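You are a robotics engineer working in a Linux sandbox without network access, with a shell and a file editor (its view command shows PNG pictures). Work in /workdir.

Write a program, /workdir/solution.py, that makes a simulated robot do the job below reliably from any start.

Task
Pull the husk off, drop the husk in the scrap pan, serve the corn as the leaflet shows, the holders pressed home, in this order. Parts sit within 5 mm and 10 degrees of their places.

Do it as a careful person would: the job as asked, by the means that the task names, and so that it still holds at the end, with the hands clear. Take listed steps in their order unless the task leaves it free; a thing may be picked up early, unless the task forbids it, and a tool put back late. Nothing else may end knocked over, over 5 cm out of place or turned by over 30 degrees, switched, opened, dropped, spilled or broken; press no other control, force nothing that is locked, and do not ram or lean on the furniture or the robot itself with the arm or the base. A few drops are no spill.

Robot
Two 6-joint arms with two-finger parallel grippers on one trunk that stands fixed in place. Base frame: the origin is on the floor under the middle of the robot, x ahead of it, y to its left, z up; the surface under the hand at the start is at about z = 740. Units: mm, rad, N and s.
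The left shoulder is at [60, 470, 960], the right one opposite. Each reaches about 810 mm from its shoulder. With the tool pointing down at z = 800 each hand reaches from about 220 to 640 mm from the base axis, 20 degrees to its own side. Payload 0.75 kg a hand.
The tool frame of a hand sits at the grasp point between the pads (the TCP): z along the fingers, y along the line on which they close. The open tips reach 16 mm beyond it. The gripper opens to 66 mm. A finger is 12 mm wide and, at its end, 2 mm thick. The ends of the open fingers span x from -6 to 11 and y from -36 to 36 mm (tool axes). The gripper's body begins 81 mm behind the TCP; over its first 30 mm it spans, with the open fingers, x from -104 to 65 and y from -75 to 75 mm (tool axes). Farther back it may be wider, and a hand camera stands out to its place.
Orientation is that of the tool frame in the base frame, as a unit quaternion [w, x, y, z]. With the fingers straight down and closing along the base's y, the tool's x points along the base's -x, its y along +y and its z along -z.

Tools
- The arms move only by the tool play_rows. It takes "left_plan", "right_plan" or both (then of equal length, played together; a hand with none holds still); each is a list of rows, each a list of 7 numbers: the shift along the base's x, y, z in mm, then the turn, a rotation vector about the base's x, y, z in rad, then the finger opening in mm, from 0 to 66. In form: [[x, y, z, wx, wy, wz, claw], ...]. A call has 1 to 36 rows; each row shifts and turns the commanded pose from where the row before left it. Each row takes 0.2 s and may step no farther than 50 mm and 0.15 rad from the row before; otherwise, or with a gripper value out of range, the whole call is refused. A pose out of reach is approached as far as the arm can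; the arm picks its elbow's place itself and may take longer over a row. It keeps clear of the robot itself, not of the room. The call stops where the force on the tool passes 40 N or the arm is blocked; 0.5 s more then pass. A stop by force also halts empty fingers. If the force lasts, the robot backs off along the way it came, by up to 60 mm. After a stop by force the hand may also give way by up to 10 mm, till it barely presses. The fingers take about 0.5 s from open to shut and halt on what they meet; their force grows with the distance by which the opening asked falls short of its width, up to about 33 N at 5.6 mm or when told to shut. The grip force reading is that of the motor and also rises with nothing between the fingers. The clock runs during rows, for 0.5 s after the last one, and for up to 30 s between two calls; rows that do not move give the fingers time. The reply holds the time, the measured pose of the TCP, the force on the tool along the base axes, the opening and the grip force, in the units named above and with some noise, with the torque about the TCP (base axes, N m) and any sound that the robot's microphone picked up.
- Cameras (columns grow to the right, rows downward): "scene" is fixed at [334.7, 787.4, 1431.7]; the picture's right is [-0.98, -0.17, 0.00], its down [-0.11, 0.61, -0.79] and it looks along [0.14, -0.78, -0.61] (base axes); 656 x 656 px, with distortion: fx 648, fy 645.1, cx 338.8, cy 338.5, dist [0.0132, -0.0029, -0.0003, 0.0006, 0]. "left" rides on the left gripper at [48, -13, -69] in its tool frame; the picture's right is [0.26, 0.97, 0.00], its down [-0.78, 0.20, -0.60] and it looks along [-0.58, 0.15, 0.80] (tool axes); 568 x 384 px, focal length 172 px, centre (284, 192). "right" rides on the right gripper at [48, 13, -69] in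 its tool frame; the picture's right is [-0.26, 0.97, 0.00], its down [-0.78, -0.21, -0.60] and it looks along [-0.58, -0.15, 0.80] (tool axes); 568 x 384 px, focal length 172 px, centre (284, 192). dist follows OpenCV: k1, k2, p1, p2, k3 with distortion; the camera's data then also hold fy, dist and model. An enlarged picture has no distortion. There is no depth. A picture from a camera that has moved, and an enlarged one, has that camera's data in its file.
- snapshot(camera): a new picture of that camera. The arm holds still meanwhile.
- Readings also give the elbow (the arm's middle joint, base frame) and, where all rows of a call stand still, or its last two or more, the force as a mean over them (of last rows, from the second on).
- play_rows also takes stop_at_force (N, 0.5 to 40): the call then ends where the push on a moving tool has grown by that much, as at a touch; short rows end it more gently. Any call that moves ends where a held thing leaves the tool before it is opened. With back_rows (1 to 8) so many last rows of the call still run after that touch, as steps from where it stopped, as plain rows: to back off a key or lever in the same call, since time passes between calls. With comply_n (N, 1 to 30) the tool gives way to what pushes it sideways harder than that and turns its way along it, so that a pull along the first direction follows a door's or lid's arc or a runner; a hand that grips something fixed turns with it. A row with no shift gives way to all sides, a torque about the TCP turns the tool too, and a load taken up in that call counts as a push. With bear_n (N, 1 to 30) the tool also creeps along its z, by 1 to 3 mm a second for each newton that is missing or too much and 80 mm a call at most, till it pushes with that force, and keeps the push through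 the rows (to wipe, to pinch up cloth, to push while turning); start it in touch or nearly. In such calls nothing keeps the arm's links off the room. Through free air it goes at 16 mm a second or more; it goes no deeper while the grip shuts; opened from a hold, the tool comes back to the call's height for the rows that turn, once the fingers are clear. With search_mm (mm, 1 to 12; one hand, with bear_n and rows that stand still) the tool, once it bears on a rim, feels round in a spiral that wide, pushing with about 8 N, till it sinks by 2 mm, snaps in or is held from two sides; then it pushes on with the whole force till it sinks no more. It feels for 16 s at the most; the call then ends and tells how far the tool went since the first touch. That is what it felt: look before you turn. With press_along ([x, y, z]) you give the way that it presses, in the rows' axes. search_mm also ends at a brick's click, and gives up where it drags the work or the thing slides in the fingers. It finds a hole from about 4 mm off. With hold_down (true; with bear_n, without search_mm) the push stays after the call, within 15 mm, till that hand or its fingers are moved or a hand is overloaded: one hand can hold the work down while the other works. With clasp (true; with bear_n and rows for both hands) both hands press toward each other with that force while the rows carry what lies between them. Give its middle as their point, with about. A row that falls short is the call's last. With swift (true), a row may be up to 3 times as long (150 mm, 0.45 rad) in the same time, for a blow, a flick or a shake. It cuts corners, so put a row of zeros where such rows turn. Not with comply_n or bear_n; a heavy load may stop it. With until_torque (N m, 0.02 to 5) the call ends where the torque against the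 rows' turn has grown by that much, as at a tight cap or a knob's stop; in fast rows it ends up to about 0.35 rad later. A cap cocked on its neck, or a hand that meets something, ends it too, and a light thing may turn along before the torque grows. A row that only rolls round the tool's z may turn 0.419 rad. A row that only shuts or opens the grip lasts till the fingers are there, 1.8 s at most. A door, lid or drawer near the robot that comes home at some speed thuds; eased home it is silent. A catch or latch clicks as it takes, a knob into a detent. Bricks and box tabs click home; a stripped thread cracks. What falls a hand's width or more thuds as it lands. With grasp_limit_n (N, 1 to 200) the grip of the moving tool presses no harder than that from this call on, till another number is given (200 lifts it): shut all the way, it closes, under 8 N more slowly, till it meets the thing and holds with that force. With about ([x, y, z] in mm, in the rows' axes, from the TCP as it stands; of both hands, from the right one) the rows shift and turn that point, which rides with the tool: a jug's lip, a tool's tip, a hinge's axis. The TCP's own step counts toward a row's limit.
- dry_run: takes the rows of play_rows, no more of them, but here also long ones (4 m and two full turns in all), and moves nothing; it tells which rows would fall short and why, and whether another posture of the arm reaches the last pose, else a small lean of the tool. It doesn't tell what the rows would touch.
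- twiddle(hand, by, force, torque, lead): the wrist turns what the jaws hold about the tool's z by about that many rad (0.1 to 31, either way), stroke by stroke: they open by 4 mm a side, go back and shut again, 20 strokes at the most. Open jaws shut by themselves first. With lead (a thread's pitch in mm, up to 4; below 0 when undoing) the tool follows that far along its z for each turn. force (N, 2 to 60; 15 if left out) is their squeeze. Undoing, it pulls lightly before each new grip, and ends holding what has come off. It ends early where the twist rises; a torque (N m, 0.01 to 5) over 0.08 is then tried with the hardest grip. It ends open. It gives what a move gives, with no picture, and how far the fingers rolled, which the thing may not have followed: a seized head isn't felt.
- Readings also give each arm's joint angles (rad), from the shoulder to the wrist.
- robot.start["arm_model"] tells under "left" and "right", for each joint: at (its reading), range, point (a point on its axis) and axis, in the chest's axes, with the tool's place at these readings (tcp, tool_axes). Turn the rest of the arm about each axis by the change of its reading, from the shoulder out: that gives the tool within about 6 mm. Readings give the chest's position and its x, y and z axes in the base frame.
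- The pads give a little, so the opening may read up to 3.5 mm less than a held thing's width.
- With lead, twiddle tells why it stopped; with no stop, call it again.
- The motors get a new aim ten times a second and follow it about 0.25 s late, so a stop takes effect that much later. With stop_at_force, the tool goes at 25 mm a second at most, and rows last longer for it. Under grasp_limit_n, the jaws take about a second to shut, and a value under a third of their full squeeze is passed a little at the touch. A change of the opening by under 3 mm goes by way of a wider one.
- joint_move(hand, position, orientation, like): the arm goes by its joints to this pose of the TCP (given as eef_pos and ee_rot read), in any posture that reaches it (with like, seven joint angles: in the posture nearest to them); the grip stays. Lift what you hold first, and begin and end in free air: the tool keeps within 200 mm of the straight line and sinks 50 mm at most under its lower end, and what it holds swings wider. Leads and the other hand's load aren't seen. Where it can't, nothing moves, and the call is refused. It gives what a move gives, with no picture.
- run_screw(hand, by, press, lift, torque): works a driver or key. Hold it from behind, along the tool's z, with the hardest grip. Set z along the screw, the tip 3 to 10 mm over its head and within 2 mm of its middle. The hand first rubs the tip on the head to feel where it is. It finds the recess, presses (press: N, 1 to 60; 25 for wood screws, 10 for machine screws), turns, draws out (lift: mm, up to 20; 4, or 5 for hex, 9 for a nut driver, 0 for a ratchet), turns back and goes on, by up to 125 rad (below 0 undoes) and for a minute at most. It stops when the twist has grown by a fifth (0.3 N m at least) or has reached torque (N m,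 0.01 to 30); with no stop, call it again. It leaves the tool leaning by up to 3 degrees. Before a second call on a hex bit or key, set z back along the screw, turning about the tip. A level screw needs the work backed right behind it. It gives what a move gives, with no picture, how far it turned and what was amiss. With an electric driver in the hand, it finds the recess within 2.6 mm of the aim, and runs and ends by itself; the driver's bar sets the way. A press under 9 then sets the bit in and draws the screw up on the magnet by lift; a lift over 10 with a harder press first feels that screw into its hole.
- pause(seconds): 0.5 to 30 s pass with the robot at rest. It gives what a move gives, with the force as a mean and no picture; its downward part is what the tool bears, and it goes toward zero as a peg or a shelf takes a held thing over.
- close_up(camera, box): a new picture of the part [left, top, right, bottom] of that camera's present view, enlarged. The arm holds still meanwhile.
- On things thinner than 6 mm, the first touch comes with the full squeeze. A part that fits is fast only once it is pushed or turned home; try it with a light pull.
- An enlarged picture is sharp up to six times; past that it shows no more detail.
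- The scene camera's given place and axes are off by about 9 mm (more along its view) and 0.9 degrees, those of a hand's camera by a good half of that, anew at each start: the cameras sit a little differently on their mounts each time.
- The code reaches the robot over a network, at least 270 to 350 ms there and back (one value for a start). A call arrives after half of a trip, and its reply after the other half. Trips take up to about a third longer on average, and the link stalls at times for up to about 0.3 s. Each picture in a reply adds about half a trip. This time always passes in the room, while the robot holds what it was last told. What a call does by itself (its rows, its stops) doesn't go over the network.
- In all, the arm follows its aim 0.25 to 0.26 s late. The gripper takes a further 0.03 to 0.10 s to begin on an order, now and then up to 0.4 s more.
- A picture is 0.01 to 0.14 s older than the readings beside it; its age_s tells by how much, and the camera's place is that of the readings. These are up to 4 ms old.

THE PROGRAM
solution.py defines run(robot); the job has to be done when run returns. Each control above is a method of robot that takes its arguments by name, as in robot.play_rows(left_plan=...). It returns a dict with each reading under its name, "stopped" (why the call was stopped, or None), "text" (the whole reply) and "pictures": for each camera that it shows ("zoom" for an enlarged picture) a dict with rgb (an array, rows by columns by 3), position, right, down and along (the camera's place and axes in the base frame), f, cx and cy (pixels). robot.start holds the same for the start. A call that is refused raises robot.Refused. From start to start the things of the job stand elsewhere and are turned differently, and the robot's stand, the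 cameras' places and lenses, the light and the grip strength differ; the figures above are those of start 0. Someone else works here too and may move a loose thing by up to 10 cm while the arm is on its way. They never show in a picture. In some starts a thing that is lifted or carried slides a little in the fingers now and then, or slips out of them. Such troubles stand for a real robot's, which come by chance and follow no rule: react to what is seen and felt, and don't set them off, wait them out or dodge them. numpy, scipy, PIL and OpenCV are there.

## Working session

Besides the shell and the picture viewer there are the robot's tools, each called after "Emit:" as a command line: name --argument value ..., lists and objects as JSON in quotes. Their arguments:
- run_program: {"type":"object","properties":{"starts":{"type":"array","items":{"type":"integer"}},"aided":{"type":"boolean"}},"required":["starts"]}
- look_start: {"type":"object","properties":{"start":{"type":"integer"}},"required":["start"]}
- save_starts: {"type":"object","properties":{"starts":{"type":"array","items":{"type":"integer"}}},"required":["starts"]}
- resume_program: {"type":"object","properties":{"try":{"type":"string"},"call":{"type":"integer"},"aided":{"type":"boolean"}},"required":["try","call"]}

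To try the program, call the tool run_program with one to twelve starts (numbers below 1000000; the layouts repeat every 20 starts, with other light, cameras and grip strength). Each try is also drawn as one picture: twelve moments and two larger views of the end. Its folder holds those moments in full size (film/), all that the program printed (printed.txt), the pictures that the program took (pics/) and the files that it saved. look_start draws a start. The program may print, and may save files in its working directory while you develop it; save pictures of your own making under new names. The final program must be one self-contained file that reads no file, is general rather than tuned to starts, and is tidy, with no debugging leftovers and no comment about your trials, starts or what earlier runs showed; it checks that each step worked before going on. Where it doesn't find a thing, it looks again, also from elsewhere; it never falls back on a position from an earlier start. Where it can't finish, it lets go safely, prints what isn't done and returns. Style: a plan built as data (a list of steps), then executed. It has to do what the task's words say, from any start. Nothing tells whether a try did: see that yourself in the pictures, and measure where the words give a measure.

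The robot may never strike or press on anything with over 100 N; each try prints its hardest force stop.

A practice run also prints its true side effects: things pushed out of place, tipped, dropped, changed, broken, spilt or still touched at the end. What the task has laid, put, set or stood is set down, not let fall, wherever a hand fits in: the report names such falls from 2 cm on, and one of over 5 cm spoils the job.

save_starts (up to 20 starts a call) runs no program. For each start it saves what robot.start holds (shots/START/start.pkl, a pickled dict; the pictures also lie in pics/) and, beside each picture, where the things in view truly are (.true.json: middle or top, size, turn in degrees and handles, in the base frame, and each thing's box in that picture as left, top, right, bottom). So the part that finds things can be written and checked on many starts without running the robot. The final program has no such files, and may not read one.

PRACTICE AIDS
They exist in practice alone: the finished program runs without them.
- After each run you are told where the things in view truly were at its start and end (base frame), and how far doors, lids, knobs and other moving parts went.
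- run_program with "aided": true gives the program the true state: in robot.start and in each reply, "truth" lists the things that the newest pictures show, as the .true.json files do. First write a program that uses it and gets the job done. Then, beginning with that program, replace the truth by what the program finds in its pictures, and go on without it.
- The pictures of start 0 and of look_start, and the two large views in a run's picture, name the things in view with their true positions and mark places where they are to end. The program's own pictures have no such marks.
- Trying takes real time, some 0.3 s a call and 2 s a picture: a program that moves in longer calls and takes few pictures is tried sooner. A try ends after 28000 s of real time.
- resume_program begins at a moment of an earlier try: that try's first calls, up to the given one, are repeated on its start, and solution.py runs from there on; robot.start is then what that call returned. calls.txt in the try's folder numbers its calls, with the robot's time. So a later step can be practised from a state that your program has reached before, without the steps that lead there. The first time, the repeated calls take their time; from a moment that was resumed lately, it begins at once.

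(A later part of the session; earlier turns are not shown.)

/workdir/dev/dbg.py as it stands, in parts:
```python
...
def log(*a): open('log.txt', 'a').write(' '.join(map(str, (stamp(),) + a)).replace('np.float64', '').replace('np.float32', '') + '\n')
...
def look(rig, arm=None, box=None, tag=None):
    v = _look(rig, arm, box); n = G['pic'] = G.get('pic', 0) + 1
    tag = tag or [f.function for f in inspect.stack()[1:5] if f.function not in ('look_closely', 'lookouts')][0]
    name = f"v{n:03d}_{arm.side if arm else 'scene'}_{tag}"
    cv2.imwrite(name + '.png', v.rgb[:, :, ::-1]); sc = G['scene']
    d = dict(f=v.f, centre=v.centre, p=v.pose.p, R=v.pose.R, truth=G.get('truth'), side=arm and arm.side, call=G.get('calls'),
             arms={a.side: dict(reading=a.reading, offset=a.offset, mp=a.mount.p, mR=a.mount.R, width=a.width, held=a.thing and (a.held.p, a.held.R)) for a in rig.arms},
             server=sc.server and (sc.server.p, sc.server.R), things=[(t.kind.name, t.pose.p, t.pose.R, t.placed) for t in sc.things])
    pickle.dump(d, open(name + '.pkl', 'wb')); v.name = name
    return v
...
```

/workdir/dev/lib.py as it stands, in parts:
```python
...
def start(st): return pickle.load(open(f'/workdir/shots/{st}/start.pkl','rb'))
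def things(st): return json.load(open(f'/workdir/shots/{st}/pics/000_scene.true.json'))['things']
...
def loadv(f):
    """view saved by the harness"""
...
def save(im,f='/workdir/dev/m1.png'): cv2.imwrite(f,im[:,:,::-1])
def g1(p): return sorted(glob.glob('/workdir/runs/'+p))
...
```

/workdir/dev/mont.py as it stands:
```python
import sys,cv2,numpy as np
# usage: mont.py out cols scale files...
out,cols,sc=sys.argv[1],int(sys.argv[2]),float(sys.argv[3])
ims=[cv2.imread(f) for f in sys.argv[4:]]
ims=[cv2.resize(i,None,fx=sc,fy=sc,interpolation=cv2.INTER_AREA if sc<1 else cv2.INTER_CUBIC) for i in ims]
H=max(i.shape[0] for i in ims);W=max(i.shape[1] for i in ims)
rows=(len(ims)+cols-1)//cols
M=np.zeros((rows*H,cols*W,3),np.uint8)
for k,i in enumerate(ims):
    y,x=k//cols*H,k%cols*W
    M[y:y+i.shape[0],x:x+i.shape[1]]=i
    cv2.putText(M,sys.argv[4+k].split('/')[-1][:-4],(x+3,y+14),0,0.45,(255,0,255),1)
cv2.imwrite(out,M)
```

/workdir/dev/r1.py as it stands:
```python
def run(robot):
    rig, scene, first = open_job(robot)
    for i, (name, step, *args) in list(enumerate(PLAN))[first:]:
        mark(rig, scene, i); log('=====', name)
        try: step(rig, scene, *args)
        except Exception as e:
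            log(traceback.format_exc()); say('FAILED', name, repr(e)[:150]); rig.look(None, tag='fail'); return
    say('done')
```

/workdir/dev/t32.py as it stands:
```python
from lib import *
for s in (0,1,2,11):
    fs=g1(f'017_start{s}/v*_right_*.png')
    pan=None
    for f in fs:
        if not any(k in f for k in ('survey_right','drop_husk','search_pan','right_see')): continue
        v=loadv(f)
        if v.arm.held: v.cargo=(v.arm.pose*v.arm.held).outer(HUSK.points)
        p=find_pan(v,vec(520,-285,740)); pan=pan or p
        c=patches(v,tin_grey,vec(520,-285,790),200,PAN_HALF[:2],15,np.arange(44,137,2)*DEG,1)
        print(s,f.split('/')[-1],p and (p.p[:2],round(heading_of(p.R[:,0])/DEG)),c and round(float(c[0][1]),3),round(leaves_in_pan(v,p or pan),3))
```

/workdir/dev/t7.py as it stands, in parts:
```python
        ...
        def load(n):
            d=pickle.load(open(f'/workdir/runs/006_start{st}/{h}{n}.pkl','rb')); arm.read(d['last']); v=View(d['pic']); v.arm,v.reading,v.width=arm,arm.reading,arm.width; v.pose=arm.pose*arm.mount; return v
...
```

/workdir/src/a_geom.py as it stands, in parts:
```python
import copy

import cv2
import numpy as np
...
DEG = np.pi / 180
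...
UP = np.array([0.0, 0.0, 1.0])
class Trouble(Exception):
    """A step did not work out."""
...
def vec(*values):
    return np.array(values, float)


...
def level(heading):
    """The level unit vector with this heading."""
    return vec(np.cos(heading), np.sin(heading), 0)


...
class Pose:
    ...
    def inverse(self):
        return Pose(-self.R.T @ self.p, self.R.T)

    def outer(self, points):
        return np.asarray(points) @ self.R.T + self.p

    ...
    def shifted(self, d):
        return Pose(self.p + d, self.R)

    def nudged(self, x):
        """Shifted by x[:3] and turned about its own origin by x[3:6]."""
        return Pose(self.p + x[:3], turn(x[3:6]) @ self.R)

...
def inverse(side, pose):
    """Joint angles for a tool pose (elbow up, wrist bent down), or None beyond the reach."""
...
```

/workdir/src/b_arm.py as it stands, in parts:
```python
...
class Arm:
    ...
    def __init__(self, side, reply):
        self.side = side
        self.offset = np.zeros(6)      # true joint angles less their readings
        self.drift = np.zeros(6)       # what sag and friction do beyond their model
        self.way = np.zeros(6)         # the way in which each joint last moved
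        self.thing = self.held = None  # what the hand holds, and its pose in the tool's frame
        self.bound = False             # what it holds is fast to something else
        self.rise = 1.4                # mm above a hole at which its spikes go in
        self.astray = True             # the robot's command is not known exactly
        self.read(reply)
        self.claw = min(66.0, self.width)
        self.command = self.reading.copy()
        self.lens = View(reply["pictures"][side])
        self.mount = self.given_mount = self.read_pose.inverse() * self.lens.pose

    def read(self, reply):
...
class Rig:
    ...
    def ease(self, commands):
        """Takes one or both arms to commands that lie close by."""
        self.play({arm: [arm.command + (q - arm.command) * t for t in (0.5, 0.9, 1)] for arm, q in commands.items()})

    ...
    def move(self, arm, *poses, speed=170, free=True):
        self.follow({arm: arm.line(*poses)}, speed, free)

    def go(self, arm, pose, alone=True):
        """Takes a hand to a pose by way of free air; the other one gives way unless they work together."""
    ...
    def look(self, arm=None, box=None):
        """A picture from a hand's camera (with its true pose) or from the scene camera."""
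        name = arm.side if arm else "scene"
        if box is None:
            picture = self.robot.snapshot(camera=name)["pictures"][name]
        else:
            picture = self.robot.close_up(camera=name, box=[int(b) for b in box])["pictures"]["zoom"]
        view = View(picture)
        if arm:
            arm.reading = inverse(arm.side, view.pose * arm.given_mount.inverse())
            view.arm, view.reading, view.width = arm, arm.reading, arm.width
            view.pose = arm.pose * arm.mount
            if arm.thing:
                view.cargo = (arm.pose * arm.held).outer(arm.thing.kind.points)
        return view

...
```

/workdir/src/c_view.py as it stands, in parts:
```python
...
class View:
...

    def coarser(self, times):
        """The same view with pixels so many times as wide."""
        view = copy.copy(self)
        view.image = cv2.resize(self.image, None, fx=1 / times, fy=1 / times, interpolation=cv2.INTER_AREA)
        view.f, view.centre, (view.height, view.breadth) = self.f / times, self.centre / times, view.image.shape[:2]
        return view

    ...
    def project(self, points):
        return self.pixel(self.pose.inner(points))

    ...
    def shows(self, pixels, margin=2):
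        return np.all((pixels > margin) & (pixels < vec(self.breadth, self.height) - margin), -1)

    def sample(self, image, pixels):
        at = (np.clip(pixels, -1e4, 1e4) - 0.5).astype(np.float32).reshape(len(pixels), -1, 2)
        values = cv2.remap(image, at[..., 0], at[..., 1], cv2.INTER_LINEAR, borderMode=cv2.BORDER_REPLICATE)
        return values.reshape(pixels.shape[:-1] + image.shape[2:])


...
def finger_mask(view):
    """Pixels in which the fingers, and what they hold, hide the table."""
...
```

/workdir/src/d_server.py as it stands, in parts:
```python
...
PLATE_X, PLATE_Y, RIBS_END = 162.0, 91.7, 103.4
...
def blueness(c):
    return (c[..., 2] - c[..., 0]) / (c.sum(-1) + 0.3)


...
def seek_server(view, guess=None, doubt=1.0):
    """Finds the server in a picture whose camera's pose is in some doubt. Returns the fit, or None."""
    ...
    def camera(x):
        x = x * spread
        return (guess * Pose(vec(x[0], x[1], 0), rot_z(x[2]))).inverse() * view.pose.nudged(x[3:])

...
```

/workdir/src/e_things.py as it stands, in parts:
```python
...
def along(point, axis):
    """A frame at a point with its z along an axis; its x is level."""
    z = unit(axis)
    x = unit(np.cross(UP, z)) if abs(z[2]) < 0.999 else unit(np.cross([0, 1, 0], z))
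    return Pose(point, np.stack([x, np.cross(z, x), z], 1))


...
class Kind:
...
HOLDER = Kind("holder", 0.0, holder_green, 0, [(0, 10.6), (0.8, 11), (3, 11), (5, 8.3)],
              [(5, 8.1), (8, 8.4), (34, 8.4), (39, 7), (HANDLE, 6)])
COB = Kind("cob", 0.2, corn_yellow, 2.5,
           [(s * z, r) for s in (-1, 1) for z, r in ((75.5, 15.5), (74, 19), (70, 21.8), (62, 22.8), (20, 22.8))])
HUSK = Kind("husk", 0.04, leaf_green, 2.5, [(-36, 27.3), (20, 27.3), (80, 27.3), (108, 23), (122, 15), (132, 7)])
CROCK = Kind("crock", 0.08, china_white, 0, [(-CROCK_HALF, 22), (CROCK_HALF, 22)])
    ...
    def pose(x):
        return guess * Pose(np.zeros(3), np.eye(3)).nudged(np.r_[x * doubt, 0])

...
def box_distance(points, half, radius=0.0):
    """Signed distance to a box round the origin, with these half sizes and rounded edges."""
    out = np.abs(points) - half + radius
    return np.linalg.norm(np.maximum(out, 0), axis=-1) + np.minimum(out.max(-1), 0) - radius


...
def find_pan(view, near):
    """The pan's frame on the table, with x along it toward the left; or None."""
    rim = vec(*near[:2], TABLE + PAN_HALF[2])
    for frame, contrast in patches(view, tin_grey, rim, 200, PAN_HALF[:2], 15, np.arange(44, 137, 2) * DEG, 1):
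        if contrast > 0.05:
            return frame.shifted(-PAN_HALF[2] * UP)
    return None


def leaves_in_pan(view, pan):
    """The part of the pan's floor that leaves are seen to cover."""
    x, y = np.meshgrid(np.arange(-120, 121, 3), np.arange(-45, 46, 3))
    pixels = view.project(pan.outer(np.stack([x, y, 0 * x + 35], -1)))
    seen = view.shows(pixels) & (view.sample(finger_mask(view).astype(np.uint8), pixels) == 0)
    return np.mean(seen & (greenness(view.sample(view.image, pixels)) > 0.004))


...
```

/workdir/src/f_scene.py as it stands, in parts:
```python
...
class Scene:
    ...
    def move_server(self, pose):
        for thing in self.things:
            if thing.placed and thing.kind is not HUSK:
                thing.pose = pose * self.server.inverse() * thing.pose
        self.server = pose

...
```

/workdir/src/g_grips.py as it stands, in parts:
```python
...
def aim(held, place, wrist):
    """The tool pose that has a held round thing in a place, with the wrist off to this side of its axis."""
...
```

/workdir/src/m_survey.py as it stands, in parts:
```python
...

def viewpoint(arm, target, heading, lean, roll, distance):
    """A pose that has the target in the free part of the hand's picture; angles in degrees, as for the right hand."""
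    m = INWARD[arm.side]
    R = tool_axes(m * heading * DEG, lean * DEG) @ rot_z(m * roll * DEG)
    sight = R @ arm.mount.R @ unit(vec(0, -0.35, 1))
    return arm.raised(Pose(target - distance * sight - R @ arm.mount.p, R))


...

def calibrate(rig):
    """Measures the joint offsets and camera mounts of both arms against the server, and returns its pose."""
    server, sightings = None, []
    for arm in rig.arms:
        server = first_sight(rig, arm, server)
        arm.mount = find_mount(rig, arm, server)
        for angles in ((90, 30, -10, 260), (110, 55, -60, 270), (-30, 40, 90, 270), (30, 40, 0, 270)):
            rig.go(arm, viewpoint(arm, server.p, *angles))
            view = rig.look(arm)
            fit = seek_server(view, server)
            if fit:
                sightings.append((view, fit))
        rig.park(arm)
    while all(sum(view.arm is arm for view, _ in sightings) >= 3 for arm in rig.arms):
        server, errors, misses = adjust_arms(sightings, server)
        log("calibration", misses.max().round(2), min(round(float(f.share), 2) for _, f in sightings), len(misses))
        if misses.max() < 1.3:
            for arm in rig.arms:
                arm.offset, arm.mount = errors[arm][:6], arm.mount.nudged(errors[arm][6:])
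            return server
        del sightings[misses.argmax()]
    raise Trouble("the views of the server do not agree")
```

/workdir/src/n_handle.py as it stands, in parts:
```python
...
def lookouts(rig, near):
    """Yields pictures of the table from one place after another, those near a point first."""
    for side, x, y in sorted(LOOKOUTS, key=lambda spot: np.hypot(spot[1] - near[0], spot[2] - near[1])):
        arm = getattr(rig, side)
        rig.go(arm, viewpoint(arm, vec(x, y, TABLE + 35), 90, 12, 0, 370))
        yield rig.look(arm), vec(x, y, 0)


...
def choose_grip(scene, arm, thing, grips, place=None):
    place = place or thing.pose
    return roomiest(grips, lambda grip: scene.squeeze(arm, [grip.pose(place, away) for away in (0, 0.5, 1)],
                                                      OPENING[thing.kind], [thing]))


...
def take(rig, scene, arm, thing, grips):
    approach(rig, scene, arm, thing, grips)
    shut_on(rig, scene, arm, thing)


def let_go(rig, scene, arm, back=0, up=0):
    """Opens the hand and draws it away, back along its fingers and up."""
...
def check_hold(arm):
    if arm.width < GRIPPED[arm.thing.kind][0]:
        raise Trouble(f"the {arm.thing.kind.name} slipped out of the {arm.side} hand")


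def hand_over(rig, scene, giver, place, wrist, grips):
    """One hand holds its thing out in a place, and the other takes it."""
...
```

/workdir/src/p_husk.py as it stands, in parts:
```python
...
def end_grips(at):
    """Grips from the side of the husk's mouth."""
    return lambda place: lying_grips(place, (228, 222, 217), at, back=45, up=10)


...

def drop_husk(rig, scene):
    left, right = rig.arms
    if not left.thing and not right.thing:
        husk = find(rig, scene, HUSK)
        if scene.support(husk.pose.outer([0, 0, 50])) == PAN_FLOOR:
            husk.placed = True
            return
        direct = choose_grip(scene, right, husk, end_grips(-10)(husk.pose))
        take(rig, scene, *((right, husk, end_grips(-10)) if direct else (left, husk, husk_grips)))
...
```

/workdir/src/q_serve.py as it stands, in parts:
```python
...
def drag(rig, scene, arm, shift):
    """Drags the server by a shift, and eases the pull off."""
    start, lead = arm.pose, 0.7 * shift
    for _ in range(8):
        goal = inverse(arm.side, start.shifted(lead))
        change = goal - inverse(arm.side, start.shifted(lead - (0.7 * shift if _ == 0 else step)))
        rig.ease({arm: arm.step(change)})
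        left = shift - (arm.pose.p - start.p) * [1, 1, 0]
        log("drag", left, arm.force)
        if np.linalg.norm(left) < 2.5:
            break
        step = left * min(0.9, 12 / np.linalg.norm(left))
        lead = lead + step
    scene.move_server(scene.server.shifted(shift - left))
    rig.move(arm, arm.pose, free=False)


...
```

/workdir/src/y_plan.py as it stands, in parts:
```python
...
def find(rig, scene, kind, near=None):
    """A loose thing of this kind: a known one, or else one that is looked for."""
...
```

View /workdir/dev/m1.png

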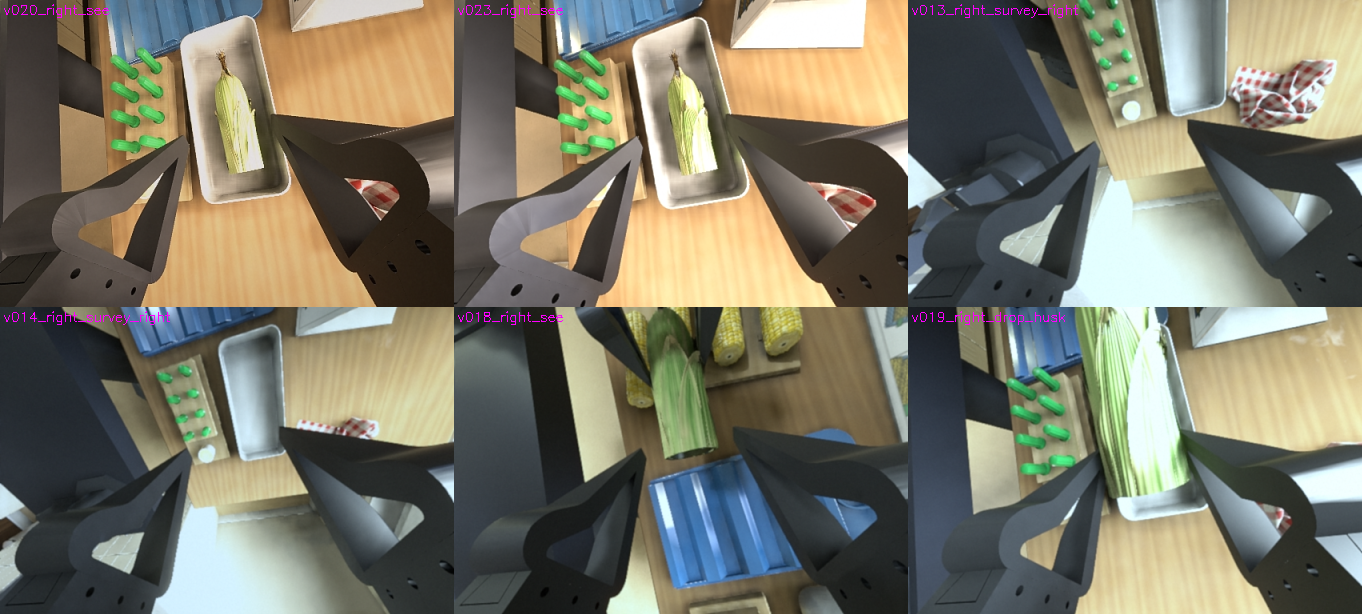

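```bash
cd /workdir/dev; ls -d ../runs/01[0-7]* | tr '\n' ' '; cat > t33.py <<'E'
from lib import *
np.set_printoptions(precision=3)
for d in g1('01[67]_start*'):
    for side in ('left','right'):
        out=[]
        for f in sorted(glob.glob(d+f'/v*_{side}_calibrate.png')):
            v=loadv(f); fit=seek_server(v)
            if not fit: continue
            S=fit.server
            pts=np.array([(x,s*y,0) for x in range(-150,200,4) for y in (104,110,116) for s in (-1,1)]+[(x,y,0) for x in (175,182,190) for y in range(-90,90,4)],float)
            px=v.project(S.outer(pts)); ok=v.shows(px)&(v.sample(finger_mask(v).astype(np.uint8),px)==0)
            c=v.sample(v.image,px)[ok]; 
            pts=np.array([(x,y,10) for x in range(-150,100,4) for y in range(-70,70,4)],float)
            px=v.project(S.outer(pts)); ok=v.shows(px)&(v.sample(finger_mask(v).astype(np.uint8),px)==0); b=v.sample(v.image,px)[ok]
            out.append(np.r_[np.median(c/c[:,1:2],0)[[0,2]],np.median(c[:,1]),np.median(b/b[:,1:2],0)[[0,2]]])
        if out: print(d.split('/')[-1],side,np.median(out,0),np.ptp(out,axis=0))
E
python3 t33.py
```

```text
../runs/010_start15 ../runs/011_start15 ../runs/012_start1 ../runs/012_start2 ../runs/012_start6 ../runs/012_start8 ../runs/013_start1 ../runs/014_start1 ../runs/015_start1 ../runs/016_start24 ../runs/016_start25 ../runs/016_start27 ../runs/016_start29 ../runs/016_start31 ../runs/016_start32 ../runs/016_start33 ../runs/016_start34 ../runs/017_start0 ../runs/017_start1 ../runs/017_start11 ../runs/017_start2 016_start24 left [1.167 0.8   0.672 0.888 1.105] [0.012 0.022 0.088 0.108 0.065]
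016_start24 right [1.159 0.808 0.715 0.844 1.126] [0.152 0.194 0.049 0.061 0.03 ]
016_start25 left [1.15  0.809 0.667 0.87  1.109] [0.155 0.202 0.119 0.085 0.053]
016_start25 right [1.128 0.797 0.591 0.8   1.141] [0.003 0.006 0.016 0.06  0.029]
016_start27 left [1.165 0.805 0.665 0.894 1.112] [0.046 0.057 0.097 0.079 0.045]
016_start27 right [1.113 0.834 0.709 0.819 1.156] [0.018 0.025 0.035 0.076 0.049]
016_start29 left [1.126 0.831 0.608 0.833 1.149] [0.15  0.202 0.206 0.082 0.056]
016_start29 right [1.146 0.813 0.538 0.84  1.136] [0.02  0.035 0.076 0.081 0.061]
016_start31 left [1.129 0.819 0.706 0.859 1.112] [0.103 0.126 0.053 0.07  0.031]
016_start31 right [1.152 0.814 0.658 0.824 1.133] [0.036 0.079 0.045 0.08  0.032]
016_start32 left [1.099 0.836 0.68  0.845 1.137] [0.015 0.026 0.086 0.043 0.023]
016_start32 right [1.123 0.84  0.639 0.825 1.165] [0.182 0.224 0.043 0.071 0.05 ]
016_start33 left [1.064 0.875 0.552 0.812 1.098] [0.17  0.231 0.138 0.039 0.029]
016_start33 right [1.127 0.81  0.596 0.829 1.123] [0.13  0.167 0.104 0.027 0.014]
016_start34 left [1.127 0.831 0.662 0.856 1.146] [0.012 0.027 0.044 0.058 0.038]
016_start34 right [1.117 0.846 0.669 0.829 1.139] [0.256 0.291 0.021 0.08  0.055]
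017_start0 left [1.145 0.792 0.706 0.847 1.113] [0.007 0.017 0.056 0.068 0.028]
017_start0 right [1.175 0.786 0.624 0.839 1.115] [0.082 0.113 0.023 0.047 0.018]
017_start1 left [1.122 0.862 0.67  0.828 1.18 ] [0.042 0.076 0.098 0.083 0.054]
017_start1 right [1.134 0.84  0.582 0.833 1.17 ] [0.015 0.003 0.099 0.104 0.072]
017_start11 left [1.12  0.841 0.65  0.87  1.123] [0.11  0.117 0.063 0.07  0.053]
017_start11 right [1.054 0.88  0.613 0.815 1.182] [0.023 0.037 0.069 0.03  0.029]
017_start2 left [1.172 0.784 0.709 0.836 1.111] [0.01  0.012 0.045 0.028 0.005]
017_start2 right [1.16  0.792 0.718 0.831 1.125] [0.215 0.267 0.107 0.029 0.002]
```

```bash
cd /workdir; python3 - <<'E'
def sub(f,a,b):
    s=open('src/'+f).read(); assert s.count(a)==1,(f,a,s.count(a)); open('src/'+f,'w').write(s.replace(a,b))
sub('c_view.py','''    def coarser(self''','''    def balance(self, gains):
        """Takes out the colour cast; glare stays white."""
        glare = np.clip((self.image.min(-1, keepdims=True) - 0.85) / 0.12, 0, 1)
        self.image = (self.image * (gains + glare * (1 - gains))).astype(np.float32)

    def coarser(self''')
sub('b_arm.py','''            view.pose = arm.pose * arm.mount
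''','''            view.pose = arm.pose * arm.mount
            view.balance(arm.gains)
''')
sub('b_arm.py','''        self.astray = True             # the''','''        self.gains = np.ones(3)        # for the red, green and blue of its camera
        self.astray = True             # the''')
sub('m_survey.py','''def calibrate(rig):''','''def white_balance(views, server):
    """The gains that give the wood round the server the same hue for every camera."""
    points = np.array([(x, y, 0) for x in range(-150, 200, 4) for y in range(-130, 131, 4)])
    points = server.outer(points[box_distance(points[:, :2], vec(PLATE_X, PLATE_Y)) > 12])
    colours = np.vstack([view.sample(view.image, view.project(points))[view.shows(view.project(points))]
                         for view in views])
    wood = colours[(blueness(colours) < -0.045) & (colours.max(1) < 0.98) & (colours.min(1) > 0.3)]
    return WOOD / np.median(wood / wood[:, 1:2], 0)


def calibrate(rig):''')
sub('m_survey.py','''arm.mount.nudged(errors[arm][6:])
''','''arm.mount.nudged(errors[arm][6:])
                arm.gains = arm.gains * white_balance([view for view, _ in sightings if view.arm is arm], server)
''')
sub('m_survey.py','''def viewpoint(''','''WOOD = vec(1.135, 1, 0.815)      # the table's hue in a balanced picture


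def viewpoint(''')
E
cat >> dev/lib.py <<'E'
import os
def gains_of(run,side):
    f=f'{run}/gains_{side}.npy'
    if not os.path.exists(f):
        vs=[loadv(g) for g in sorted(glob.glob(run+f'/v*_{side}_calibrate.png'))]
        if not vs: return np.ones(3)
        gs=[]
        for v in vs:
            fit=seek_server(v)
            if fit: gs.append(white_balance([v],fit.server))
        np.save(f,np.median(gs,0))
    return np.load(f)
def loadb(f):
    v=loadv(f)
    if v.arm:
        g=v.d['arms'][v.arm.side].get('gains')
        v.balance(gains_of(os.path.dirname(f),v.arm.side) if g is None else g)
        k=v.d['arms'][v.arm.side].get('kind')
        if k: v.cargo=(v.arm.pose*v.arm.held).outer({k.name:k for k in (HOLDER,COB,HUSK,CROCK)}[k].points)
    return v
E
sed -i 's/width=a.width, held=/width=a.width, gains=a.gains, kind=a.thing and a.thing.kind.name, held=/' dev/dbg.py
sed -i 's/        for a in rig.arms: a.lens = View(old\[.pictures.\]\[a.side\])/&; vars(a).setdefault("gains", np.ones(3))/' dev/dbg.py
cd dev; sed -i 's/v=loadv(f)/v=loadb(f)/; s/round(leaves_in_pan(v,p or pan),3)/(p or pan) and round(leaves_in_pan(v,p or pan),3)/' t32.py; python3 t32.py; for d in ../runs/01[67]_start*; do python3 -c "
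import numpy as np,glob
print('$d',[np.load(f).round(3) for f in sorted(glob.glob('$d/gains*'))])"; done; cat t28.py t29.py
```

```text
0 v013_right_survey_right.png (array([ 528.93, -293.93]), 90) 0.078 0.0
0 v014_right_survey_right.png (array([ 528.93, -293.93]), 90) 0.098 0.0
0 v017_right_see.png None [] 0.0
0 v018_right_see.png None 0.026 0.0
0 v019_right_drop_husk.png (array([ 533.39, -293.93]), 90) 0.069 0.005
0 v020_right_see.png (array([ 528.93, -293.93]), 90) 0.108 0.277
1 v013_right_survey_right.png (array([ 524.46, -289.46]), 80) 0.078 0.0
1 v014_right_survey_right.png (array([ 524.46, -285.  ]), 80) 0.092 0.0
1 v017_right_see.png None [] 0.0
1 v018_right_see.png None [] 0.0
1 v019_right_drop_husk.png (array([ 524.46, -289.46]), 80) 0.055 0.02
1 v020_right_search_pan.png (array([ 528.93, -285.  ]), 80) 0.053 0.013
1 v021_right_search_pan.png None 0.034 0.0
1 v022_right_search_pan.png (array([ 524.46, -289.46]), 80) 0.066 0.0
1 v023_right_see.png (array([ 524.46, -285.  ]), 80) 0.091 0.178
2 v013_right_survey_right.png (array([ 528.93, -276.07]), 94) 0.073 0.0
2 v014_right_survey_right.png (array([ 528.93, -276.07]), 92) 0.098 0.0
2 v017_right_see.png None [] 0.0
2 v018_right_see.png None 0.024 0.0
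2 v019_right_drop_husk.png (array([ 528.93, -276.07]), 90) 0.065 0.018
2 v020_right_search_pan.png None 0.034 0.0
2 v021_right_search_pan.png (array([ 533.39, -280.54]), 94) 0.053 0.018
2 v022_right_search_pan.png (array([ 533.39, -276.07]), 90) 0.063 0.0
2 v023_right_see.png (array([ 528.93, -276.07]), 92) 0.09 0.252
11 v013_right_survey_right.png (array([ 524.46, -293.93]), 90) 0.072 0.031
11 v014_right_survey_right.png (array([ 524.46, -293.93]), 90) 0.088 0.015
11 v017_right_see.png None [] 0.0
11 v018_right_see.png None [] 0.0
11 v019_right_drop_husk.png (array([ 528.93, -298.39]), 88) 0.055 0.033
11 v020_right_search_pan.png None 0.044 0.01
11 v021_right_search_pan.png None 0.044 0.0
11 v022_right_search_pan.png (array([ 528.93, -298.39]), 88) 0.051 0.054
11 v023_right_search_pan.png None 0.037 0.033
../runs/016_start24 []
../runs/016_start25 []
../runs/016_start27 []
../runs/016_start29 []
../runs/016_start31 []
../runs/016_start32 []
../runs/016_start33 []
../runs/016_start34 []
../runs/017_start0 [array([0.965, 1.   , 1.046])]
../runs/017_start1 [array([0.989, 1.   , 0.979])]
../runs/017_start11 [array([1.061, 1.   , 0.956])]
../runs/017_start2 [array([0.976, 1.   , 1.031])]
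exec(open('lib.py').read())
def err(M,T,name,p):
    c=[M.outer(t['centre']) for t in T if t['name']==name]; e=min((p-q for q in c),key=np.linalg.norm); return e.round(0)
for s in (24,29,31,32,33,34):
    p,R,T0=pickle.load(open(f'../runs/016_start{s}/map.pkl','rb')); M=Pose(p,R); t=time.time()
    for tag in ('board','near30','near0'):
        v=loadv(g1(f'016_start{s}/v*{tag}.pkl')[0])
        print(s,tag,'cob ',' '.join(f"{f.share:.2f}{err(M,T0,'trimmed cob',f.pose.p)}" for f in find_lying(v,COB,vec(440,280,774),200,4)[:5]))
        print(s,tag,'husk',' '.join(f"{f.share:.2f}{err(M,T0,'trimmed cob',f.pose.p)}{f.pose.R[1,2]:.0f}" for f in find_lying(v,HUSK,vec(440,280,778),200,1)))
    print(time.time()-t)
exec(open('lib.py').read())
def err(M,T,name,p,dz=0):
    c=[M.outer(t['centre'])+dz*UP for t in T if t['name']==name]; e=min((p-q for q in c),key=np.linalg.norm); return e.round(0)[:2]
for name,col in dict(G=lambda c:.6*c[...,1], GB=lambda c:.3*(c[...,1]+c[...,2]), RG=lambda c:.5*(c[...,1]-2*np.abs(c[...,0]-c[...,1])),RGB=lambda c:.4*(c[...,1]+.5*c[...,2]-2*np.abs(c[...,0]-c[...,1]))).items():
  print(name); CROCK.colour=col
  for s in (24,25,27,29,31,32,33,34):
    p,R,T0=pickle.load(open(f'../runs/016_start{s}/map.pkl','rb')); M=Pose(p,R); o=''
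    for tag,r in (('both',220),('block',150),('right_crock',110),('right_run',110)):
        v=loadv(g1(f'016_start{s}/v*{tag}.pkl')[0]); c=M.outer([t for t in T0 if t['name']=='butter crock'][0]['centre'])
        F=find_standing(v,CROCK,c,r,1); o+=f"{F[0].share:.2f}{err(M,v.truth,'butter crock',F[0].pose.p)} {F[1].share:.2f} | "
    print(s,o)
```

```bash
cd /workdir; python3 - <<'E'
def sub(f,a,b):
    s=open('src/'+f).read(); assert s.count(a)==1,(f,a,s.count(a)); open('src/'+f,'w').write(s.replace(a,b))
s=open('src/p_husk.py').read()
s=s[:s.index('def drop_husk')]+'''def see_pan(rig, scene, view):
    """Puts the pan's place right, from this picture or else from others. Returns how far it has moved."""
    known = scene.pan
    for view in itertools.chain([view], (view for view, _ in lookouts(rig, known.p))):
        pan = find_pan(view, known.p)
        if pan:
            scene.pan = pan
            log("pan", pan.p - known.p, round(leaves_in_pan(view, pan), 2))
            return np.linalg.norm(pan.p - known.p)
    raise Trouble("the pan was not found")


def husk_in_pan(rig, scene):
    rig.go(rig.right, viewpoint(rig.right, scene.pan.p + 30 * UP, 90, 20, 0, 300))
    view = rig.look(rig.right)
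    see_pan(rig, scene, view)
    return leaves_in_pan(view, scene.pan) > 0.09


def drop_husk(rig, scene):
    left, right = rig.arms
    if not left.thing and not right.thing:
        if husk_in_pan(rig, scene):
            return
        husk = find(rig, scene, HUSK)
        direct = choose_grip(scene, right, husk, end_grips(-10)(husk.pose))
        take(rig, scene, *((right, husk, end_grips(-10)) if direct else (left, husk, husk_grips)))
    if left.thing:
        hand_over(rig, scene, left, along(vec(380, 100, 850), level(85 * DEG)), UP, end_grips(-10))

    def in_pan():
        return aim(right.held, along(scene.pan.outer([-62, 0, 44]), scene.pan.R[:, 0]), UP)

    for _ in range(2):
        rig.go(right, in_pan().shifted(vec(-75, 0, 115)))
        check_hold(right)
        if see_pan(rig, scene, rig.look(right)) < 25:
            break
    rig.go(right, in_pan().shifted(90 * UP))
    rig.move(right, in_pan(), speed=80)
    scene.things.remove(let_go(rig, scene, right, up=110))
    if not husk_in_pan(rig, scene):
        raise Trouble("the husk is not seen in the pan")
'''
open('src/p_husk.py','w').write(s)
sub('a_geom.py','import copy\n','import copy\nimport itertools\n')
sub('e_things.py','if contrast > 0.05:','if contrast > 0.045:')
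sub('f_scene.py','if thing.placed and thing.kind is not HUSK:','if thing.placed:')
sub('q_serve.py','''    start, lead = arm.pose, 0.7 * shift
    for _ in range(8):
        goal = inverse(arm.side, start.shifted(lead))
        change = goal - inverse(arm.side, start.shifted(lead - (0.7 * shift if _ == 0 else step)))
        rig.ease({arm: arm.step(change)})
        left = shift - (arm.pose.p - start.p) * [1, 1, 0]
        log("drag", left, arm.force)
        if np.linalg.norm(left) < 2.5:
            break
        step = left * min(0.9, 12 / np.linalg.norm(left))
        lead = lead + step
    scene.move_server(scene.server.shifted(shift - left))
''','''    start = aimed = arm.pose
    step = 0.7 * shift
    for _ in range(8):
        before, aimed = aimed, aimed.shifted(step)
        rig.ease({arm: arm.step(inverse(arm.side, aimed) - inverse(arm.side, before))})
        rest = shift - (arm.pose.p - start.p) * [1, 1, 0]
        log("drag", rest, arm.force)
        if np.linalg.norm(rest) < 3:
            break
        step = rest * min(1.1, 12 / np.linalg.norm(rest))
    scene.move_server(scene.server.shifted(shift - rest))
''')
E
dev/mk.sh dev/r1.py
```

```text
2037 solution.py
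```

Emit:
run_program --starts '[0,1,2,11]' --aided true

```text
start 0: the program ran to its end; ended at 316 s after 171 calls; force stops 0; side effects: cob holder0 is still touched; cob holder4 is still touched; picture: runs/018_start0/film.png
truly, at the start (base frame, mm): husk middle [330.0, 315.0, 778.0], turned -91.0 degrees; scrap pan inside top [529.0, -292.0, 744.0], turned 90.0 degrees; corn server middle [456.0, -31.0, 749.0], turned -87.0 degrees; trimmed cob middle [330.0, 248.0, 778.0], turned 91.0 degrees; trimmed cob middle [407.0, 257.0, 774.0], turned -95.0 degrees; trimmed cob middle [484.0, 257.0, 774.0], turned -95.0 degrees; trimmed cob middle [561.0, 257.0, 774.0], turned -96.0 degrees; butter crock middle [373.0, -386.0, 770.0], turned -94.0 degrees; corn holder middle [364.0, -182.0, 786.0], turned -94.0 degrees; corn holder middle [360.0, -228.0, 786.0], turned -94.0 degrees; corn holder middle [357.0, -274.0, 786.0], turned -94.0 degrees; corn holder middle [354.0, -319.0, 786.0], turned -94.0 degrees; corn holder middle [412.0, -185.0, 786.0], turned -94.0 degrees; corn holder middle [408.0, -231.0, 786.0], turned -94.0 degrees; corn holder middle [405.0, -277.0, 786.0], turned -94.0 degrees; corn holder middle [402.0, -323.0, 786.0], turned -94.0 degrees
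truly, at the end (base frame, mm): husk middle [531.0, -292.0, 771.0], turned 6.0 degrees; corn server middle [439.0, 2.0, 749.0], turned -88.0 degrees; trimmed cob middle [313.0, -2.0, 771.0], turned 178.0 degrees; trimmed cob middle [407.0, 257.0, 774.0], turned -50.0 degrees; trimmed cob middle [484.0, 257.0, 774.0], turned -50.0 degrees; trimmed cob middle [561.0, 257.0, 774.0], turned -50.0 degrees; butter crock middle [373.0, -386.0, 770.0], turned -94.0 degrees; corn holder middle [318.0, -98.0, 773.0], turned -175.0 degrees; corn holder middle [360.0, -228.0, 786.0], turned -94.0 degrees; corn holder middle [357.0, -274.0, 786.0], turned -94.0 degrees; corn holder middle [354.0, -320.0, 786.0], turned -94.0 degrees; corn holder middle [310.0, 103.0, 769.0], turned 42.0 degrees; corn holder middle [408.0, -231.0, 786.0], turned -94.0 degrees; corn holder middle [405.0, -277.0, 786.0], turned -94.0 degrees; corn holder middle [402.0, -323.0, 786.0], turned -94.0 degrees; holder board middle [380.0, -288.0, 758.0], turned -94.0 degrees
[314s #170] FAILED press the holders of cob 1 home Trouble('the left hand does not see the hole in the cob')

start 1: the program ran to its end; ended at 231 s after 112 calls; force stops 0; side effects: none; picture: runs/018_start1/film.png
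truly, at the start (base frame, mm): husk middle [336.0, 329.0, 778.0], turned -96.0 degrees; scrap pan inside top [527.0, -286.0, 744.0], turned 80.0 degrees; corn server middle [455.0, 10.0, 749.0], turned -94.0 degrees; trimmed cob middle [330.0, 262.0, 778.0], turned 86.0 degrees; trimmed cob middle [408.0, 265.0, 774.0], turned -100.0 degrees; trimmed cob middle [484.0, 258.0, 774.0], turned -100.0 degrees; trimmed cob middle [561.0, 252.0, 774.0], turned -100.0 degrees; butter crock middle [354.0, -389.0, 770.0], turned -93.0 degrees; corn holder middle [341.0, -185.0, 786.0], turned -93.0 degrees; corn holder middle [339.0, -231.0, 786.0], turned -93.0 degrees; corn holder middle [336.0, -277.0, 786.0], turned -93.0 degrees; corn holder middle [334.0, -323.0, 786.0], turned -93.0 degrees; corn holder middle [389.0, -187.0, 786.0], turned -93.0 degrees; corn holder middle [387.0, -233.0, 786.0], turned -93.0 degrees; corn holder middle [384.0, -279.0, 786.0], turned -93.0 degrees; corn holder middle [382.0, -325.0, 786.0], turned -93.0 degrees
truly, at the end (base frame, mm): husk middle [532.0, -278.0, 771.0], turned 155.0 degrees; corn server middle [454.0, 16.0, 749.0], turned -93.0 degrees; trimmed cob middle [329.0, 19.0, 770.0], turned -143.0 degrees; trimmed cob middle [408.0, 265.0, 774.0], turned -61.0 degrees; trimmed cob middle [484.0, 258.0, 774.0], turned -61.0 degrees; trimmed cob middle [561.0, 252.0, 774.0], turned -61.0 degrees; butter crock middle [354.0, -389.0, 770.0], turned -93.0 degrees; corn holder middle [341.0, -185.0, 786.0], turned -93.0 degrees; corn holder middle [339.0, -231.0, 786.0], turned -93.0 degrees; corn holder middle [336.0, -277.0, 786.0], turned -93.0 degrees; corn holder middle [334.0, -323.0, 786.0], turned -93.0 degrees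; corn holder middle [389.0, -187.0, 786.0], turned -93.0 degrees; corn holder middle [387.0, -233.0, 786.0], turned -93.0 degrees; corn holder middle [384.0, -279.0, 786.0], turned -93.0 degrees; corn holder middle [382.0, -325.0, 786.0], turned -93.0 degrees; holder board middle [360.0, -291.0, 758.0], turned -93.0 degrees
[229s #111] FAILED press the holders of cob 1 home Trouble('the holder is not where it was')

start 2: the program ran to its end; ended at 236 s after 108 calls; force stops 0; side effects: cob holder4 is still touched; picture: runs/018_start2/film.png
truly, at the start (base frame, mm): husk middle [330.0, 315.0, 778.0], turned -91.0 degrees; scrap pan inside top [524.0, -285.0, 744.0], turned 92.0 degrees; corn server middle [433.0, 5.0, 749.0], turned -88.0 degrees; trimmed cob middle [330.0, 248.0, 778.0], turned 91.0 degrees; trimmed cob middle [407.0, 257.0, 774.0], turned -95.0 degrees; trimmed cob middle [484.0, 257.0, 774.0], turned -95.0 degrees; trimmed cob middle [561.0, 257.0, 774.0], turned -96.0 degrees; butter crock middle [368.0, -376.0, 770.0], turned -89.0 degrees; corn holder middle [340.0, -173.0, 786.0], turned -89.0 degrees; corn holder middle [341.0, -219.0, 786.0], turned -89.0 degrees; corn holder middle [341.0, -265.0, 786.0], turned -89.0 degrees; corn holder middle [342.0, -311.0, 786.0], turned -89.0 degrees; corn holder middle [388.0, -172.0, 786.0], turned -89.0 degrees; corn holder middle [389.0, -218.0, 786.0], turned -89.0 degrees; corn holder middle [389.0, -264.0, 786.0], turned -89.0 degrees; corn holder middle [390.0, -310.0, 786.0], turned -89.0 degrees
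truly, at the end (base frame, mm): husk middle [526.0, -286.0, 771.0], turned -178.0 degrees; corn server middle [433.0, 5.0, 749.0], turned -88.0 degrees; trimmed cob middle [309.0, -3.0, 770.0], turned 2.0 degrees; trimmed cob middle [407.0, 257.0, 774.0], turned -62.0 degrees; trimmed cob middle [484.0, 257.0, 774.0], turned -62.0 degrees; trimmed cob middle [561.0, 257.0, 774.0], turned -62.0 degrees; butter crock middle [368.0, -376.0, 770.0], turned -89.0 degrees; corn holder middle [340.0, -173.0, 786.0], turned -89.0 degrees; corn holder middle [341.0, -219.0, 786.0], turned -89.0 degrees; corn holder middle [341.0, -265.0, 786.0], turned -89.0 degrees; corn holder middle [342.0, -311.0, 786.0], turned -89.0 degrees; corn holder middle [370.0, 114.0, 871.0], turned -107.0 degrees; corn holder middle [389.0, -218.0, 786.0], turned -89.0 degrees; cob board middle [445.0, 295.0, 748.0], turned -90.0 degrees; holder board middle [366.0, -278.0, 758.0], turned -89.0 degrees; scrap pan middle [524.0, -285.0, 765.0], turned -88.0 degrees
[236s #107] FAILED press the holders of cob 1 home Trouble('the right hand cannot get at the holder')

start 11: the program ran to its end; ended at 284 s after 139 calls; force stops 0; side effects: cob holder4 is still touched; cob holder1 is still touched; picture: runs/018_start11/film.png
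truly, at the start (base frame, mm): husk middle [339.0, 366.0, 778.0], turned -100.0 degrees; scrap pan inside top [530.0, -290.0, 744.0], turned 90.0 degrees; corn server middle [448.0, -32.0, 749.0], turned -88.0 degrees; trimmed cob middle [329.0, 300.0, 778.0], turned 82.0 degrees; trimmed cob middle [406.0, 297.0, 774.0], turned -104.0 degrees; trimmed cob middle [482.0, 285.0, 774.0], turned -104.0 degrees; trimmed cob middle [558.0, 273.0, 774.0], turned -105.0 degrees; butter crock middle [375.0, -388.0, 770.0], turned -87.0 degrees; corn holder middle [341.0, -187.0, 786.0], turned -87.0 degrees; corn holder middle [343.0, -233.0, 786.0], turned -87.0 degrees; corn holder middle [345.0, -279.0, 786.0], turned -87.0 degrees; corn holder middle [348.0, -325.0, 786.0], turned -87.0 degrees; corn holder middle [389.0, -185.0, 786.0], turned -87.0 degrees; corn holder middle [391.0, -230.0, 786.0], turned -87.0 degrees; corn holder middle [393.0, -276.0, 786.0], turned -87.0 degrees; corn holder middle [395.0, -322.0, 786.0], turned -87.0 degrees
truly, at the end (base frame, mm): husk middle [534.0, -285.0, 771.0], turned 179.0 degrees; corn server middle [431.0, 1.0, 749.0], turned -90.0 degrees; trimmed cob middle [307.0, -3.0, 770.0], turned -140.0 degrees; trimmed cob middle [406.0, 297.0, 774.0], turned -63.0 degrees; trimmed cob middle [482.0, 285.0, 774.0], turned -63.0 degrees; trimmed cob middle [558.0, 273.0, 774.0], turned -63.0 degrees; butter crock middle [375.0, -395.0, 770.0], turned -87.0 degrees; corn holder middle [339.0, -194.0, 786.0], turned -86.0 degrees; corn holder middle [342.0, -243.0, 788.0], turned -102.0 degrees; corn holder middle [346.0, -285.0, 786.0], turned -87.0 degrees; corn holder middle [348.0, -331.0, 786.0], turned -87.0 degrees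; corn holder middle [391.0, -236.0, 786.0], turned -87.0 degrees; corn holder middle [393.0, -282.0, 786.0], turned -87.0 degrees; holder board middle [370.0, -297.0, 758.0], turned -87.0 degrees; scrap pan middle [530.0, -290.0, 765.0], turned -90.0 degrees; cob board middle [450.0, 328.0, 748.0], turned -99.0 degrees
[284s #138] FAILED press the holders of cob 1 home Trouble('the right hand missed the holder')
```

```bash
cd /workdir; cat > dev/lg.sh <<'E'
#!/bin/bash
# lg.sh run pattern starts...
r=$1; p=$2; shift; shift
for s in "$@"; do echo "--- $s"; sed -n "/$p/,\$p" /workdir/runs/${r}_start$s/log.txt | grep -v "File\|\^\^\|~~\|^    \|^$\|Traceback\|^<run" | cut -c1-170; done
E
chmod +x dev/lg.sh; dev/lg.sh 018 "lay cob 1" 0 1 2 11
```

```text
--- 0
[183s #88] ===== lay cob 1 in its groove
[188s #90] see cob v023 [(0.95), (0.95), (0.53)] [ 1.9 -0.4  0.9]
[195s #93] shut left cob 43.5
[199s #95] held cob v024 0.96 [ 0.2 -0.7  0.4]
[199s #95] server v024 0.63 109 0.5 [ 1.4  2.1  0.   0.7 -0.1  0. ]
[212s #104] server v025 0.72 184 0.59 [-0.8 -0.3 -0.   0.8 -0.   0.1]
[212s #105] see cob v026 [(0.82), (0.78), (0.46)] [ 0.4 -2.1  1.3]
[212s #105] cob off [ 0.9 -0.2] -2.155017296920292
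[212s #105] ===== press the holders of cob 1 home
[219s #108] see holder v027 [(0.72)] [-0.7 -0.9  1.1]
[221s #110] see holder v028 [(0.72)] [ 0.2 -0.   1.2]
[224s #112] shut right holder 15.0
[237s #116] see holder v029 [(0.56)] [ 1.4  4.3 -1.5]
[239s #118] see holder v030 [(0.48)] [-0.3 -0.9  0.4]
[242s #120] shut left holder 14.8
[252s #125] see holder v031 [(0.52), (0.51), (0.52)] [ 19.6 -15.8   1. ]
[255s #128] see holder v033 [(0.43), (0.51), (0.51)] [-18.3  14.2  -1.9]
[258s #131] see holder v035 [(0.51), (0.53), (0.53)] [ 17.8 -14.3   2.4]
[261s #134] see holder v037 [(0.44), (0.53), (0.53)] [-18.2  14.1  -2.2]
[264s #137] see holder v039 [(0.48), (0.52), (0.51)] [ 0.9 -0.9  0.8]
[268s #139] shut right holder 14.6
[277s #142] held holder v041 0.52 [ 1.6 -0.  -3.2]
[285s #145] held holder v042 0.7 [ 1.5  0.9 -5.7]
[288s #147] held holder v043 0.54 [ 0.2 -0.1 -0.6]
[288s #147] hole left [0.1 0.8 0. ]
[296s #154] held holder v045 0.64 [-0.7 -0.1  1.9]
[296s #154] hole right [-0.1 -0.5  0. ]
[306s #161] push 20.5/0:19.3[ 0.6 -0.7]F1.6 20.5/0:20.8[-0.2 -0.2]F-2.7
[307s #162] push 18.0/1:18.7[-0.6 -1.1]F4.3 18.0/1:19.2[ 0.9 -0.3]F-3.2
[309s #163] push 14.5/2:16.0[-2.2 -1.2]F6.1 14.5/2:17.0[ 1.1 -1.2]F-5.1
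[309s #164] likeness 0.91 -3.6
[309s #164] depth left 0 0.4
[309s #165] likeness 0.92 3.3
[309s #165] depth right 0 5.9
[311s #166] push 17.2/4:17.0[-2.8 -1.2]F-0.1 11.8/4:14.8[ 1.1 -0.5]F-6.7
[313s #167] push 20.0/4:20.3[-2.8 -0.7]F1.7 9.0/4:11.5[ 0.7 -0.5]F-8.3
[314s #169] held holder v049 0.53 [ 0.4 -0.2 -0.9]
[314s #169] hole left False
[314s #170] held holder v050 0.54 [-0.2  0.1  0.8]
[314s #170] hole left False
[314s #170] FAILED press the holders of cob 1 home Trouble('the left hand does not see the hole in the cob')
--- 1
[183s #87] ===== lay cob 1 in its groove
[189s #89] see cob v024 [(0.95), (0.95), (0.94)] [-2.3 -1.9  0.3]
[200s #95] shut left cob 43.7
[208s #97] held cob v025 0.96 [-1.2 -1.3  0.7]
[208s #97] server v025 0.91 60 1.0 [ 3.7  0.5 -0.   1.6 -0.   0. ]
[221s #106] server v026 0.83 159 0.98 [-0.7  0.6  0.1  1.   0.   0. ]
[221s #107] see cob v027 [(0.85), (0.85), (0.49)] [-1.2 -1.   1. ]
[221s #107] cob off [-1.1 -1.1] -1.1076452954299967
[221s #107] ===== press the holders of cob 1 home
[229s #111] see holder v028 [(0.2), (0.2), (0.47)] []
[229s #111] FAILED press the holders of cob 1 home Trouble('the holder is not where it was')
--- 2
[161s #72] ===== lay cob 1 in its groove
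[170s #74] see cob v021 [(0.96), (0.96), (0.94)] [-7.9  0.9  0. ]
[176s #76] shut left cob 43.5
[184s #78] held cob v022 0.97 [-0.  -0.9  0.5]
[184s #78] server v022 0.7 143 0.71 [ 2.4  0.6 -0.1  1.  -0.   0. ]
[198s #87] server v023 0.82 255 0.79 [-1.4  0.4  0.   1.   0.   0.1]
[198s #88] see cob v024 [(0.79), (0.84), (0.4)] [-0.1 -4.6  1.2]
[198s #88] cob off [-0.5 -0.2] -4.562783073552417
[198s #88] ===== press the holders of cob 1 home
[205s #91] see holder v025 [(0.71)] [ 0.7 -0.9  1. ]
[208s #93] see holder v026 [(0.73)] [ 0.  -0.1  1.7]
[214s #97] shut right holder 15.0
[227s #101] see holder v027 [(0.73)] [ 0.2  3.7 -1.4]
[229s #103] see holder v028 [(0.77)] [-0.4 -0.   0.1]
[233s #105] shut left holder 14.5
[236s #107] FAILED press the holders of cob 1 home Trouble('the right hand cannot get at the holder')
--- 11
[193s #89] ===== lay cob 1 in its groove
[198s #91] see cob v023 [(0.83), (0.83), (0.42)] [ 1.7  1.5 -0.9]
[206s #95] shut left cob 43.8
[210s #97] held cob v024 0.96 [-0.1 -1.4  1.4]
[210s #97] server v024 0.75 70 1.0 [ 2.   0.2 -0.1  0.7 -0.   0. ]
[224s #106] server v025 0.77 188 0.87 [-1.1  0.4  0.1  0.5  0.   0.2]
[224s #107] see cob v026 [(0.71), (0.71), (0.35)] [ 1.5 -4.7  1. ]
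[224s #107] cob off [1.  2.1] -4.7116881223032365
[224s #107] ===== press the holders of cob 1 home
[232s #110] see holder v027 [(0.69)] [-1.4 -0.4  0.1]
[234s #112] see holder v028 [(0.7)] [ 0.  -0.4  1. ]
[240s #115] shut right holder 15.0
[252s #119] see holder v029 [(0.75)] [3.2 2.7 1.1]
[255s #121] see holder v030 [(0.65)] [0.  0.7 0.5]
[258s #123] shut left holder 15.0
[268s #128] see holder v031 [(0.54), (0.2), (0.2)] [ 3.7 -4.3 -0.8]
[271s #131] see holder v033 [(0.42), (0.2), (0.2)] [ 26.7 -34.   -3.4]
[282s #137] shut right holder 4.8
[284s #138] FAILED press the holders of cob 1 home Trouble('the right hand missed the holder')
```

```bash
cd /workdir; A=runs/018_start0; B=runs/018_start1; C=runs/018_start11; python3 dev/mont.py dev/m1.png 4 0.68 $A/v027*.png $B/v028*.png $B/v029*.png $A/v029*.png $A/v031*.png $A/v032*.png $A/v033*.png $A/v039*.png $C/v031*.png $C/v032*.png $C/v033*.png $C/v034*.png; ls $B | grep v02[89]; python3 dev/mont.py dev/m2.png 4 0.68 $A/v04[1-9]*.png $A/v05*.png
```

```text
v028_right_see.pkl
v028_right_see.png
v029_right_see.pkl
v029_right_see.png
```

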